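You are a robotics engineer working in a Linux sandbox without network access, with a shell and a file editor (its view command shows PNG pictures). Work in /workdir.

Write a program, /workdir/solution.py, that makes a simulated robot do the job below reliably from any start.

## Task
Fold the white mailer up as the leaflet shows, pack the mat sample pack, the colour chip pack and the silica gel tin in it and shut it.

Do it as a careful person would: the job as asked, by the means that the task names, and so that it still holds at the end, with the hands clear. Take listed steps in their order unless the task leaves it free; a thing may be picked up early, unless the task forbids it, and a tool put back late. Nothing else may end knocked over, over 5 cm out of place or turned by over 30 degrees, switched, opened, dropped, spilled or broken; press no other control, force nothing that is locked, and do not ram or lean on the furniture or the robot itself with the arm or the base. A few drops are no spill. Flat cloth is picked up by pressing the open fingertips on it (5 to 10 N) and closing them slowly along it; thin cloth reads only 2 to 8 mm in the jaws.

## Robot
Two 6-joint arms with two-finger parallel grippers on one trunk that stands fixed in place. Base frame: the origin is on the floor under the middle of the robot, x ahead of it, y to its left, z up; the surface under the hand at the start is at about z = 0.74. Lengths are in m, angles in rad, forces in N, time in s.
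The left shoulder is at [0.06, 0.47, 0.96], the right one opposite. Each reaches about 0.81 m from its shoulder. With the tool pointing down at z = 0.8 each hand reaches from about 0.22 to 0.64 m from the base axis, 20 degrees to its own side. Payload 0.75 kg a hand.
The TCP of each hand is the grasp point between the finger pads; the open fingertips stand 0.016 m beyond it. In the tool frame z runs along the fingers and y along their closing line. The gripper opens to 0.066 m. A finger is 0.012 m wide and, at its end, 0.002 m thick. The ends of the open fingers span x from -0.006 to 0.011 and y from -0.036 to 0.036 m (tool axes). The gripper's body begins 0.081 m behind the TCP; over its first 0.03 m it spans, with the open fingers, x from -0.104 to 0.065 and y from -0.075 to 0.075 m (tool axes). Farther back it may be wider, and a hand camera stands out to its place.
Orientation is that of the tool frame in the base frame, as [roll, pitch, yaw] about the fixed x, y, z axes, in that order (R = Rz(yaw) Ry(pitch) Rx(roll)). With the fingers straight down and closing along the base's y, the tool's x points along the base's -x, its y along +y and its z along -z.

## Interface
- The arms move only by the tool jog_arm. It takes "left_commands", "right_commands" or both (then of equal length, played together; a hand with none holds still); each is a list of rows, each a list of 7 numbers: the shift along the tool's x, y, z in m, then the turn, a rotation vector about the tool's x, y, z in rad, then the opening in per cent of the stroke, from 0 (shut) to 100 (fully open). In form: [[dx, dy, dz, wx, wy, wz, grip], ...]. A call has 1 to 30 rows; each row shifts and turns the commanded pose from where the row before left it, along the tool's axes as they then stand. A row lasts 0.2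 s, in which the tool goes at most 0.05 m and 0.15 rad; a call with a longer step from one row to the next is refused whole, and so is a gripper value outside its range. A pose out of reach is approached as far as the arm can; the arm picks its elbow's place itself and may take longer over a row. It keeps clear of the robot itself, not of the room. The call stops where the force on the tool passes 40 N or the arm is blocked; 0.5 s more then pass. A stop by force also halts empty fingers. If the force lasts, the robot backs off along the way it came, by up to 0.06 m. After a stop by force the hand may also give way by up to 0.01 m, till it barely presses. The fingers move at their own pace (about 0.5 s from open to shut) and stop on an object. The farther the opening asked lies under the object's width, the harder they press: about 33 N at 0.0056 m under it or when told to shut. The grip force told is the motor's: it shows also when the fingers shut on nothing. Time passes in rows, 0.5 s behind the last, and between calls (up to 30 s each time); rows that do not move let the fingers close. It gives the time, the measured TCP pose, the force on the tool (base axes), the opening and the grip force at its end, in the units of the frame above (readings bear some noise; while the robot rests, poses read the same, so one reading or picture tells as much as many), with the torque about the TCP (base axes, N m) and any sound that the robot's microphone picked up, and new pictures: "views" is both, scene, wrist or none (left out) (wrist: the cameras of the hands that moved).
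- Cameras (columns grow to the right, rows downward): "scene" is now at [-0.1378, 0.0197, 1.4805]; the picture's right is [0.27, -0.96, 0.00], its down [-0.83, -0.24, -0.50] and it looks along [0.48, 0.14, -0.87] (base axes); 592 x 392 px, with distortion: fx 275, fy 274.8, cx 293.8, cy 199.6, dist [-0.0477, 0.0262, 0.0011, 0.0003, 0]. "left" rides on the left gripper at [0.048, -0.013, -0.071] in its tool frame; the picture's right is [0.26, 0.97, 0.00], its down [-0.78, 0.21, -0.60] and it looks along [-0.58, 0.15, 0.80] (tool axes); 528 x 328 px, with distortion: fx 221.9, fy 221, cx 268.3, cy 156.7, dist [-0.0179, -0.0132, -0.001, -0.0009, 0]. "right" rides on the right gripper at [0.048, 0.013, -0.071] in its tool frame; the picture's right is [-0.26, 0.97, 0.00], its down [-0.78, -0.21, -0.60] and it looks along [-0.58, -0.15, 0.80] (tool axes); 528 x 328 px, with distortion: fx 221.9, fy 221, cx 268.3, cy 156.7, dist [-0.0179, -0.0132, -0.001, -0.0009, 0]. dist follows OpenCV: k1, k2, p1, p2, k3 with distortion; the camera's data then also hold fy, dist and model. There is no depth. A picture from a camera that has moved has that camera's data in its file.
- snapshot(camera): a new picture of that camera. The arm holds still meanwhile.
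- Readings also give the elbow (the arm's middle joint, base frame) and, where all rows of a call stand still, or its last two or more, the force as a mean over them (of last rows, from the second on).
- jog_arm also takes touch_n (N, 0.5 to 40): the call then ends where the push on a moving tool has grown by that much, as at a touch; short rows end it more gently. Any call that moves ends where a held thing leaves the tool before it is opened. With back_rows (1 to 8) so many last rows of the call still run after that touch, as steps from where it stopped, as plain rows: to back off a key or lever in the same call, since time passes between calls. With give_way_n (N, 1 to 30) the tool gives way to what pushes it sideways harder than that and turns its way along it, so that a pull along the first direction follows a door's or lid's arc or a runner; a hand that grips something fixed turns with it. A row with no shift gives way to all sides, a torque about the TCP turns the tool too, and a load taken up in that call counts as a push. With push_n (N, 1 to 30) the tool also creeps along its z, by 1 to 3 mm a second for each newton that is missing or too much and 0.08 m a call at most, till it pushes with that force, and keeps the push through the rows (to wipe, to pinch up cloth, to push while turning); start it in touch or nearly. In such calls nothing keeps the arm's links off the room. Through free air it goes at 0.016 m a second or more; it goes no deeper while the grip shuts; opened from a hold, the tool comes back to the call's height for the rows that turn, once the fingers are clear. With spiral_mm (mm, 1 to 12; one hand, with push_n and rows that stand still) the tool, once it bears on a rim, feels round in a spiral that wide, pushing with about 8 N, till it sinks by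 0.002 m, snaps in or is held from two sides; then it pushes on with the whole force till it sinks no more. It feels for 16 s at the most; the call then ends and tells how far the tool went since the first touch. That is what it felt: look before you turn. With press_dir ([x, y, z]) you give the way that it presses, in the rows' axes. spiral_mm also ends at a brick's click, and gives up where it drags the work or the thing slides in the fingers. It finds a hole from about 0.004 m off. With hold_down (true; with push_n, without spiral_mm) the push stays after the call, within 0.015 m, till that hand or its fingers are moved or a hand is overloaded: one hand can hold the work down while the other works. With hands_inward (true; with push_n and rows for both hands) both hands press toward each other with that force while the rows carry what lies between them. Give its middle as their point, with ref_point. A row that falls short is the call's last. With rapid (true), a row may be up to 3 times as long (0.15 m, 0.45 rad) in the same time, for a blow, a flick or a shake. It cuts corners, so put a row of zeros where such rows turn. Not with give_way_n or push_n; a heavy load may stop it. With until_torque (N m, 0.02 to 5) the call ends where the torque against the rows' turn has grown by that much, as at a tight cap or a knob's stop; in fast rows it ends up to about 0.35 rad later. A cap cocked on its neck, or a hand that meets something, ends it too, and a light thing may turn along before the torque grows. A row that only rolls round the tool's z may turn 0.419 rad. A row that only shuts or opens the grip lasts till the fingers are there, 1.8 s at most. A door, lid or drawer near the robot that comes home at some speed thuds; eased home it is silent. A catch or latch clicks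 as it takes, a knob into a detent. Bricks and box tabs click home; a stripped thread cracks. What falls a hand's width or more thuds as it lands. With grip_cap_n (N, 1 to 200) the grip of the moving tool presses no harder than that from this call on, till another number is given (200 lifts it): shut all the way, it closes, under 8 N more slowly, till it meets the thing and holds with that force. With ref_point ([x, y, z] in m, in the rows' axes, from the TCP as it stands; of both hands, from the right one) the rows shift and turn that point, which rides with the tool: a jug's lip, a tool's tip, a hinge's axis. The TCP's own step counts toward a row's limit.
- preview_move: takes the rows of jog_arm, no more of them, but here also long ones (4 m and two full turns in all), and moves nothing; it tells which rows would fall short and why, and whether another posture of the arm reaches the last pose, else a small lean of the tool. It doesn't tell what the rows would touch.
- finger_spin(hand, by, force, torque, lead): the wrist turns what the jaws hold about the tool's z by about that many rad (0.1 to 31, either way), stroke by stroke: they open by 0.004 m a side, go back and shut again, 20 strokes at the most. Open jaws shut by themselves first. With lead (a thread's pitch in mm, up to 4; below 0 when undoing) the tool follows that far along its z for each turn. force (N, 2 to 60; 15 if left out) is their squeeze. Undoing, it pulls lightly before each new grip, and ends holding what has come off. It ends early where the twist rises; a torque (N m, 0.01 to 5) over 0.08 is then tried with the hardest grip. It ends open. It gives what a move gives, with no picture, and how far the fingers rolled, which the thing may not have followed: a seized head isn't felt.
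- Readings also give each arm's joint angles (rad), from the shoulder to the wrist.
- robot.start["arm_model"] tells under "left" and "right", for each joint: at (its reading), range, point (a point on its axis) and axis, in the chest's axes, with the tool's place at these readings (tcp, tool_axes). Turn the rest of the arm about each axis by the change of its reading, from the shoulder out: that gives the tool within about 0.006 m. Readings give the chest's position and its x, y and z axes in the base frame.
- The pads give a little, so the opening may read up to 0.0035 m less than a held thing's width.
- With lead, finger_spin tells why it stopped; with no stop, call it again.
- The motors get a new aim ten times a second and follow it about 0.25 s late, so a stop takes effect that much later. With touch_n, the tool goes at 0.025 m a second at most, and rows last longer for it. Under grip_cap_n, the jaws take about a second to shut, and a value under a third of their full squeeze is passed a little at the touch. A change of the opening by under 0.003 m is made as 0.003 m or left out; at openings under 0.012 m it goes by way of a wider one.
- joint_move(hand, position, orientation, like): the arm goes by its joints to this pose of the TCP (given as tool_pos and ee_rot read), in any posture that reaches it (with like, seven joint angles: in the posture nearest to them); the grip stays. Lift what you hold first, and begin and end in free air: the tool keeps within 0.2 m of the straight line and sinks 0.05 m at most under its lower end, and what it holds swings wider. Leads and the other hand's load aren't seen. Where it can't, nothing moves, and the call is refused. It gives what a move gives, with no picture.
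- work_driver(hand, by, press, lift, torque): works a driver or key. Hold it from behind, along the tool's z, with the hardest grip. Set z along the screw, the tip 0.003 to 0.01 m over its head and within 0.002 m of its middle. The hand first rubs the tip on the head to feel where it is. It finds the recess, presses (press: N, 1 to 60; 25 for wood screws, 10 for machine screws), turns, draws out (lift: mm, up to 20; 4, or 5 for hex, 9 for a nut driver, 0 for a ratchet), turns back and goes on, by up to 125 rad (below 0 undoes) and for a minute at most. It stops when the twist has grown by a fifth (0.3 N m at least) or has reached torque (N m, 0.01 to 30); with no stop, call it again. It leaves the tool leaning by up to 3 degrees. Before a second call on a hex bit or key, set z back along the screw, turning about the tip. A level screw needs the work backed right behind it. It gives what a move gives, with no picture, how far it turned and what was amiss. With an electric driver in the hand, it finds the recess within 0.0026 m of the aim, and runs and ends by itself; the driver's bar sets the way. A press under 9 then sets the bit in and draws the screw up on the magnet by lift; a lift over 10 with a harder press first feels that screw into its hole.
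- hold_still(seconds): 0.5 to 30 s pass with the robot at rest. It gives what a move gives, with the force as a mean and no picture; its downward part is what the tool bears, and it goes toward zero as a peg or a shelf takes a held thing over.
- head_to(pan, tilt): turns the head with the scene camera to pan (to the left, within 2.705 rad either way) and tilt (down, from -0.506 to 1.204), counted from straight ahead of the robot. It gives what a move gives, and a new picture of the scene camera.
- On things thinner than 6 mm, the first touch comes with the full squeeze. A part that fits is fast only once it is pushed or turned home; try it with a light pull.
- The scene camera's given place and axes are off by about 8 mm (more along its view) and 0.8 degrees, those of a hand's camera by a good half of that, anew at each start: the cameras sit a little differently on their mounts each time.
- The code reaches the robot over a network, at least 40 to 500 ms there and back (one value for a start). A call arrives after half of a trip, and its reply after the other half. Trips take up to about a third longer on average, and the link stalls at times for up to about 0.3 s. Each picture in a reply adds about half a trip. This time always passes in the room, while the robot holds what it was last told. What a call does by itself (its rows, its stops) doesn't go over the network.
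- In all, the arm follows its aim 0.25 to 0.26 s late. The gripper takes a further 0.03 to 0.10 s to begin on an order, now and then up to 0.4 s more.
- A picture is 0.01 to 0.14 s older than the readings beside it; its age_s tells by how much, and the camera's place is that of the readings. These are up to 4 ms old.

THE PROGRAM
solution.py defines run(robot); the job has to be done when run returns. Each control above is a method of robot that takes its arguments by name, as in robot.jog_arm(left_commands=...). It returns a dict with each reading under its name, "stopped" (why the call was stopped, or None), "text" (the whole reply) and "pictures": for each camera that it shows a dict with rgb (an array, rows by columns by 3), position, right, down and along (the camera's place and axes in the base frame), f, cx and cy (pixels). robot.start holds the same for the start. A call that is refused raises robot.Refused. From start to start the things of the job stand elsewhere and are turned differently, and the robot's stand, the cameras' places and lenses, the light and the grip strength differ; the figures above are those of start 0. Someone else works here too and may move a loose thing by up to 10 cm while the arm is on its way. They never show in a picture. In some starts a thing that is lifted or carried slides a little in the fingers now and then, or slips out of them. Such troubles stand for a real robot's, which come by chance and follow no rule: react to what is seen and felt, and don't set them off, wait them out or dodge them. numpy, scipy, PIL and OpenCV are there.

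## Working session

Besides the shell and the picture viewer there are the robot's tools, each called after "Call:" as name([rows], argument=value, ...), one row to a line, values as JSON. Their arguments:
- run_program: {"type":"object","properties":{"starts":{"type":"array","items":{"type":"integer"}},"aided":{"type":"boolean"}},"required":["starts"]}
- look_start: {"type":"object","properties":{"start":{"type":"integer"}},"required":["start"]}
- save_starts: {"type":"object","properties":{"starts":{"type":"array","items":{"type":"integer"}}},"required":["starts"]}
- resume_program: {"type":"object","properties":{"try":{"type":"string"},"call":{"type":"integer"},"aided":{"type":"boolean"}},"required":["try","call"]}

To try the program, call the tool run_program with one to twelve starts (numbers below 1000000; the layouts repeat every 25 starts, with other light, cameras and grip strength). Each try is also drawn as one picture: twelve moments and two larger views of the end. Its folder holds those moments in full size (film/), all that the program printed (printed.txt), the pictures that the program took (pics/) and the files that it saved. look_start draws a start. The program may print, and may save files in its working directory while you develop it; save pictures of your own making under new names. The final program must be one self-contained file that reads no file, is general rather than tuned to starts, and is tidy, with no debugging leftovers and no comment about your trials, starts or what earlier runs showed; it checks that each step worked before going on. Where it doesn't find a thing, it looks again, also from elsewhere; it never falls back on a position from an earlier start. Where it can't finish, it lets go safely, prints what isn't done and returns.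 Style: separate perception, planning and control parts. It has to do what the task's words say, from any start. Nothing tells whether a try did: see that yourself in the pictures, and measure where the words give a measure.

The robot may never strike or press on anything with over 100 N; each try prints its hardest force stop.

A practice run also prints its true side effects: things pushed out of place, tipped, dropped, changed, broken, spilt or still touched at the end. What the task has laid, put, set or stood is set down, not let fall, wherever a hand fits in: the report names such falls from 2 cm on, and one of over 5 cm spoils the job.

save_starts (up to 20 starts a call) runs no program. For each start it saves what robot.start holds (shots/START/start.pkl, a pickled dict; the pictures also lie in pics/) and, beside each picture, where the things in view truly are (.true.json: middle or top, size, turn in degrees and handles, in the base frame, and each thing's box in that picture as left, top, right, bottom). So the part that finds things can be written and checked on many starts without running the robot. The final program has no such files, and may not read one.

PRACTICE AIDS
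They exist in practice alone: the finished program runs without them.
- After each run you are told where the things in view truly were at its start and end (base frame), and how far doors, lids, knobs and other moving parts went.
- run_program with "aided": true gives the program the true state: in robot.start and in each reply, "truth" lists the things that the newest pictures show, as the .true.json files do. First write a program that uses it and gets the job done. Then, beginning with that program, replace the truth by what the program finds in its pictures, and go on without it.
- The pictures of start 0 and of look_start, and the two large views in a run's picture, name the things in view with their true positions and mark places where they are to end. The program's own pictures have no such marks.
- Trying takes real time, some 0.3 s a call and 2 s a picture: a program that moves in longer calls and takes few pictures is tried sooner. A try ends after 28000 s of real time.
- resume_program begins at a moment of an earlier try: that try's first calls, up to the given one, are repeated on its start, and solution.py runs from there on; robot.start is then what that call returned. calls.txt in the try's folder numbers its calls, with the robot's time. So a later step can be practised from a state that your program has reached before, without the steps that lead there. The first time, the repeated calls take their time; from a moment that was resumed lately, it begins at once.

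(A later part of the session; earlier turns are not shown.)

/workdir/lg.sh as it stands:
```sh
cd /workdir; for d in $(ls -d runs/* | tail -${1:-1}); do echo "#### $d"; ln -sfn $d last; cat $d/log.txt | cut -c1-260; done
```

Call:
resume_program(try="087_start2", call=228, aided=true)

```text
start 2: the program ran to its end; ended at 438 s after 30 calls; force stops 0; side effects: none; picture: runs/088_start2/film.png
truly, at the start (base frame, m): white mailer middle [0.324, -0.12, 0.741], turned -132.0 degrees; mat sample pack middle [0.402, -0.416, 0.748], turned 45.0 degrees; white mailer inside top [0.327, -0.123, 0.743], turned -132.0 degrees; colour chip pack middle [0.425, 0.288, 0.748], turned -54.0 degrees; silica gel tin middle [0.511, 0.147, 0.748], turned -39.0 degrees; white mailer left front ear middle [0.341, 0.022, 0.741], turned to -0.0 degrees (shut 90.0, open 0.0); white mailer left wall top middle [0.432, 0.002, 0.741], turned to 0.0 degrees (shut 90.0, open 0.0); white mailer left outer wall middle [0.41, -0.023, 0.741], turned to -0.0 degrees (shut 90.0, open 0.0); white mailer left inner wall middle [0.454, 0.027, 0.741], turned to 0.0 degrees (shut 90.0, open 0.0); white mailer front wall middle [0.262, -0.065, 0.741], turned to 0.0 degrees (shut 90.0, open 0.0); white mailer left back ear middle [0.463, -0.086, 0.741], turned to 0.0 degrees (shut 90.0, open 0.0); white mailer back wall middle [0.386, -0.175, 0.741], turned to -0.0 degrees (shut 90.0, open 0.0); white mailer right outer wall middle [0.238, -0.216, 0.741], turned to -0.0 degrees (shut 90.0, open 0.0); white mailer right back ear middle [0.307, -0.262, 0.741], turned to 0.0 degrees (shut 90.0, open 0.0); white mailer right wall top middle [0.216, -0.242, 0.741], turned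 to 0.0 degrees (shut 90.0, open 0.0); white mailer right front ear middle [0.185, -0.154, 0.741], turned to -0.0 degrees (shut 90.0, open 0.0)
truly, at the end (base frame, m): white mailer middle [0.374, -0.024, 0.741], turned -92.0 degrees; mat sample pack middle [0.402, -0.416, 0.748], turned 45.0 degrees; white mailer inside top [0.378, -0.024, 0.743], turned -92.0 degrees; colour chip pack middle [0.341, 0.369, 0.748], turned -4.0 degrees; silica gel tin middle [0.49, 0.367, 0.748], turned -2.0 degrees; white mailer right front ear middle [0.288, -0.139, 0.746], turned to 0.0 degrees (shut 90.0, open 0.0); white mailer left front ear middle [0.297, 0.097, 0.746], turned to 0.0 degrees (shut 90.0, open 0.0); white mailer front wall middle [0.291, -0.021, 0.746], turned to 9.0 degrees (shut 90.0, open 0.0); white mailer right outer wall middle [0.368, -0.153, 0.742], turned to 0.1 degrees (shut 90.0, open 0.0); white mailer left outer wall middle [0.379, 0.105, 0.742], turned to 0.1 degrees (shut 90.0, open 0.0); white mailer right wall top middle [0.367, -0.187, 0.742], turned to 0.4 degrees (shut 90.0, open 0.0); white mailer right inner wall middle [0.366, -0.219, 0.75], turned to 15.2 degrees (shut 90.0, open 0.0); white mailer left wall top middle [0.38, 0.138, 0.742], turned to -0.3 degrees (shut 90.0, open 0.0); white mailer left inner wall middle [0.382, 0.17, 0.75], turned to 16.3 degrees (shut 90.0, open 0.0); white mailer right back ear middle [0.45, -0.146, 0.742], turned to 0.0 degrees (shut 90.0, open 0.0); white mailer left back ear middle [0.46, 0.09, 0.742], turned to 0.0 degrees (shut 90.0, open 0.0)
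truly, parts that move: white mailer left front ear turns from 90 (shut) to 0 (open) degrees: -0 at the start, -0 to -0 on the way, 0 at the end; white mailer left wall top turns from 90 (shut) to 0 (open) degrees: 0 at the start, -0.7 to 0.8 on the way, -0.3 at the end; white mailer left outer wall turns from 90 (shut) to 0 (open) degrees: -0 at the start, -0.1 to 0.1 on the way, 0.1 at the end; white mailer left inner wall turns from 90 (shut) to 0 (open) degrees: 0 at the start, 0 to 35.4 on the way, 16.3 at the end; white mailer front wall turns from 90 (shut) to 0 (open) degrees: 0 at the start, 0 to 34 on the way, 9 at the end; white mailer left back ear turns from 90 (shut) to 0 (open) degrees: 0 at the start, 0 to 0.4 on the way, 0 at the end; white mailer back wall turns from 90 (shut) to 0 (open) degrees: -0 at the start, -2.8 to -0 on the way, -0 at the end; white mailer right outer wall turns from 90 (shut) to 0 (open) degrees: -0 at the start, -0.2 to 0.1 on the way, 0.1 at the end
```

Call:
resume_program(try="087_start6", call=109, aided=true)

```text
start 6: the program ran to its end; ended at 233 s after 30 calls; force stops 0; side effects: none; picture: runs/089_start6/film.png
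truly, at the start (base frame, m): white mailer middle [0.356, -0.043, 0.741], turned -142.0 degrees; mat sample pack middle [0.337, -0.43, 0.748], turned -19.0 degrees; white mailer inside top [0.359, -0.046, 0.743], turned -142.0 degrees; colour chip pack middle [0.303, 0.26, 0.748], turned -153.0 degrees; silica gel tin middle [0.55, 0.212, 0.748], turned -124.0 degrees; white mailer right lid wing middle [0.372, -0.24, 0.741], turned to 0.0 degrees (shut 90.0, open 0.0); white mailer lid middle [0.458, -0.173, 0.741], turned to -0.0 degrees (shut 90.0, open 0.0); white mailer tuck flap middle [0.506, -0.234, 0.741], turned to -0.0 degrees (shut 90.0, open 0.0); white mailer right back ear middle [0.314, -0.18, 0.741], turned to 0.0 degrees (shut 90.0, open 0.0); white mailer back wall middle [0.408, -0.109, 0.741], turned to -0.0 degrees (shut 90.0, open 0.0); white mailer left front ear middle [0.399, 0.094, 0.741], turned to -0.0 degrees (shut 90.0, open 0.0); white mailer front wall middle [0.305, 0.022, 0.741], turned to 0.0 degrees (shut 90.0, open 0.0); white mailer left outer wall middle [0.458, 0.036, 0.741], turned to -0.0 degrees (shut 90.0, open 0.0); white mailer right outer wall middle [0.255, -0.123, 0.741], turned to -0.0 degrees (shut 90.0, open 0.0); white mailer left wall top middle [0.484, 0.057, 0.741], turned to 0.0 degrees (shut 90.0, open 0.0); white mailer left lid wing middle [0.544, -0.105, 0.741], turned to 0.0 degrees (shut 90.0, open 0.0)
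truly, at the end (base frame, m): white mailer middle [0.404, 0.0, 0.742], turned -90.0 degrees; mat sample pack middle [0.337, -0.43, 0.748], turned -19.0 degrees; white mailer inside top [0.408, 0.0, 0.743], turned -90.0 degrees; colour chip pack middle [0.342, 0.367, 0.748], turned 6.0 degrees; silica gel tin middle [0.489, 0.37, 0.748], turned 5.0 degrees; white mailer right front ear middle [0.322, -0.117, 0.742], turned to 0.2 degrees (shut 90.0, open 0.0); white mailer left front ear middle [0.324, 0.119, 0.742], turned to 0.1 degrees (shut 90.0, open 0.0); white mailer front wall middle [0.322, 0.001, 0.742], turned to 0.1 degrees (shut 90.0, open 0.0); white mailer right outer wall middle [0.403, -0.129, 0.742], turned to 0.0 degrees (shut 90.0, open 0.0); white mailer left outer wall middle [0.405, 0.129, 0.742], turned to 0.0 degrees (shut 90.0, open 0.0); white mailer right wall top middle [0.403, -0.163, 0.742], turned to -0.0 degrees (shut 90.0, open 0.0); white mailer left wall top middle [0.406, 0.163, 0.742], turned to -0.4 degrees (shut 90.0, open 0.0); white mailer left inner wall middle [0.406, 0.195, 0.75], turned to 16.4 degrees (shut 90.0, open 0.0); white mailer right inner wall middle [0.403, -0.196, 0.742], turned to -0.0 degrees (shut 90.0, open 0.0); white mailer right back ear middle [0.485, -0.119, 0.742], turned to 0.0 degrees (shut 90.0, open 0.0); white mailer left back ear middle [0.487, 0.117, 0.742], turned to 0.0 degrees (shut 90.0, open 0.0)
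truly, parts that move: white mailer right lid wing turns from 90 (shut) to 0 (open) degrees: 0 at the start, 0 to 0.5 on the way, 0.5 at the end; white mailer lid turns from 90 (shut) to 0 (open) degrees: -0 at the start, -0 to -0 on the way, 0 at the end; white mailer tuck flap turns from 90 (shut) to 0 (open) degrees: -0 at the start, -0 to 0.1 on the way, 0 at the end; white mailer right back ear turns from 90 (shut) to 0 (open) degrees: 0 at the start, 0 to 0.3 on the way, 0 at the end; white mailer back wall turns from 90 (shut) to 0 (open) degrees: -0 at the start, -0 to -0 on the way, -0 at the end; white mailer left front ear turns from 90 (shut) to 0 (open) degrees: -0 at the start, -0 to 0.1 on the way, 0.1 at the end; white mailer front wall turns from 90 (shut) to 0 (open) degrees: 0 at the start, 0 to 0.2 on the way, 0.1 at the end; white mailer left outer wall turns from 90 (shut) to 0 (open) degrees: -0 at the start, -0.1 to -0 on the way, 0 at the end
```

```bash
cd /workdir && sh lg.sh 2 | grep -v 'look_from\|release:\|let_go:'
```

```text
#### runs/088_start2
    . 231 hold:1609 l e[-1 1 0] F[0 1 2] o0.0 g22.6 [374,-25,-92,t0] F=15 i-=16
    . 232 hold:1610 l e[0 0 2] F[-3 -2 4] o0.0 g23.0 [374,-25,-92,t3] B=-3 F=4 i-=16
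    . 233 hold:1611 l e[-1 0 -1] F[0 1 2] o0.0 g23.1 [373,-24,-92,t3] B=-3 F=4 i-=16
    . 234 hold:1611 l e[-1 -1 -1] F[1 0 3] o0.0 g22.4 [373,-24,-92,t3] B=-3 F=3 i-=16
    . 236 reach:1972 r e[1 -1 1] F[1 -2 2] o66.0 g0.0 [373,-23,-92,t3] B=-3 F=3 i-=16
    . 237 reach:1974 r e[0 1 0] F[2 -2 2] o66.0 g0.0 [373,-23,-92,t3] B=-3 F=3 i-=16
    . 240 hold:1609 l e[-1 0 1] F[0 1 0] o0.0 g22.4 [373,-23,-92,t0] F=9 i-=16
    . 241 hold:1610 l e[-2 -1 1] F[-2 -2 2] o0.0 g22.7 [373,-24,-92,t0] F=9 i-=16
    . 242 hold:1611 l e[1 1 0] F[4 2 9] o0.0 g22.8 [373,-24,-92,t0] F=9 i-=16
    . 243 hold:1611 l e[0 0 0] F[-2 -1 15] o0.0 g22.5 [373,-24,-92,t0] F=9 i-=16
    . 244 overbend:1979 r e[-2 14 0] F[-2 4 -2] o66.0 g0.1 [373,-24,-92,t0] F=9 i-=16
    . 245 overbend:1979 r e[-3 -2 0] F[-2 4 -3] o66.0 g0.0 [373,-24,-92,t0] F=9 i-=16
    . 247 overbend:1982 r e[1 1 0] F[-1 3 -2] o66.0 g0.0 [373,-24,-92,t0] F=9 i-=16
228 prop back wall 35s:  [374,-24,-92,t0] F=9 i+=15 i-=16 | d(-6,3,-1)  991/1164
stop before start the front wall 258
calls 258 time 35 cpu 12
#### runs/089_start6
    . 112 pinch_up:1938 l e[-1 3 2] F[-1 -2 1] o66.1 g0.0 [405,-1,-91,t0] 
    . 114 pinch_up:1940 l e[1 2 1] F[0 1 2] o66.1 g0.1 [405,-1,-91,t0] 
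    . 115 pinch_up:1941 l e[-1 0 -1] F[1 1 0] o66.1 g0.0 [405,-1,-91,t0] 
    . 116 pinch_up:1941 l e[-1 0 -1] F[0 -1 1] o66.1 g0.1 [405,-1,-91,t0] 
    . 117 pinch_up:1941 l e[-1 0 -1] F[0 -1 1] o66.1 g0.1 [405,-1,-91,t0] 
    . 118 pinch_up:1942 l e[-1 -1 0] F[-1 -1 3] o66.1 g0.0 [405,-1,-91,t0] 
    . 119 pinch_up:1943 l e[0 0 0] F[1 2 14] o65.8 g0.1 [405,-1,-91,t0] 
    . 120 pinch_up:1943 l e[0 0 0] F[2 3 26] o65.3 g0.1 [405,-1,-91,t0] 
    . 121 pinch_up:1946 l e[0 0 0] F[-1 0 22] o65.5 g0.1 [405,-1,-91,t0] 
    . 122 pinch_up:1946 l e[0 0 0] F[-2 -2 22] o65.8 g0.0 [405,-1,-91,t0] 
    . 123 pinch_up:1946 l e[0 0 0] F[-2 -2 23] o65.8 g0.1 [405,-1,-91,t0] 
    . 124 pinch_up:1946 l e[0 0 0] F[-2 -3 22] o65.8 g0.0 [405,-1,-91,t0] 
    . 125 pinch_up:1946 l e[0 0 0] F[-3 -3 23] o65.8 g0.0 [405,-1,-91,t0] 
    . 126 pinch_up:1946 l e[0 0 0] F[-4 -3 22] o65.8 g0.0 [405,-1,-91,t0] 
    . 127 pinch_up:1953 l e[1 0 0] F[-5 -3 24] o58.6 g3.0 [405,0,-91,t0] 
    . 128 pinch_up:1958 l e[1 -1 1] F[-5 -1 22] o57.4 g0.9 [405,-1,-91,t0] i-=35
    . 130 pinch_up:1963 l e[0 -1 0] F[6 4 -2] o65.8 g0.0 [404,0,-90,t0] i-=16
    . 131 pinch_up:1965 l e[2 -1 1] F[0 1 -3] o66.1 g0.1 [404,0,-90,t0] i-=16
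109 start left inner wall 27s:  [404,0,-90,t0] i-=16 | d(11,2,-1)  1036/1216
stop before start the right inner wall 139
calls 139 time 27 cpu 7
```

```bash
cd /workdir; ls; wc -l src/*.py dev.py exp.py; cat exp.py; cat mk.sh lg.sh sm.sh
```

```text
dev.py
dr.sh
dry.py
ed.py
exp.py
exp2.py
exp_main.py
hand.py
last
layouts.pkl
lg.sh
lib.py
mk.sh
mont.py
old
pics
runs
search.py
shots
sm.sh
solution.py
src
start0
stiff2.pkl
t.py
t1.py
v
   303 src/a_geometry.py
   533 src/b_perception.py
   211 src/c_control.py
   495 src/d_planning.py
   810 src/e_job.py
    94 dev.py
     1 exp.py
  2447 total
RESUME=[('087_start2',228),('087_start6',109),('087_start1',432)]; STEPS=1; TRACE=('prop','start the','ears'); ONLY=('back','front','inner-','wing','lid')
cd /workdir; cat src/[a-e]_*.py dev.py "$@" > solution.py; python -m pyflakes solution.py 2>/dev/null | grep -v 'imported but\|redefinition' ; python -c "import ast;ast.parse(open('solution.py').read())"
cd /workdir; for d in $(ls -d runs/* | tail -${1:-1}); do echo "#### $d"; ln -sfn $d last; cat $d/log.txt | cut -c1-260; done
# short summary of the last N runs: step list, troubles, end
cd /workdir; for d in $(ls -d runs/* | tail -${1:-1}); do echo "#### $d"; python - $d <<'P'
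import sys,re
L=open(sys.argv[1]+'/log.txt').read().split('\n'); out=[]
for l in L:
    m=re.match(r'(\d+) (.*?) \d+s:',l)
    if m:
        w=m.group(2).replace(' sample pack','').replace('colour chip pack','chips').replace('silica gel ','').replace(' wall','').replace('right','R').replace('left','L').replace(' to its place','').replace('calibrate arms','cal').replace(' inner','')
        out.append(m.group(1)+':'+w)
    elif l.startswith('   ! ') and ('click' in l or 'left the tool' in l or 'ended' in l) or l.startswith('    .') or not l: pass
    else: out.append('\n'+l[:210]+'\n')
print(', '.join(out).replace('\n, ','\n').replace(', \n','\n').replace('\n\n','\n').strip())
P
done
```

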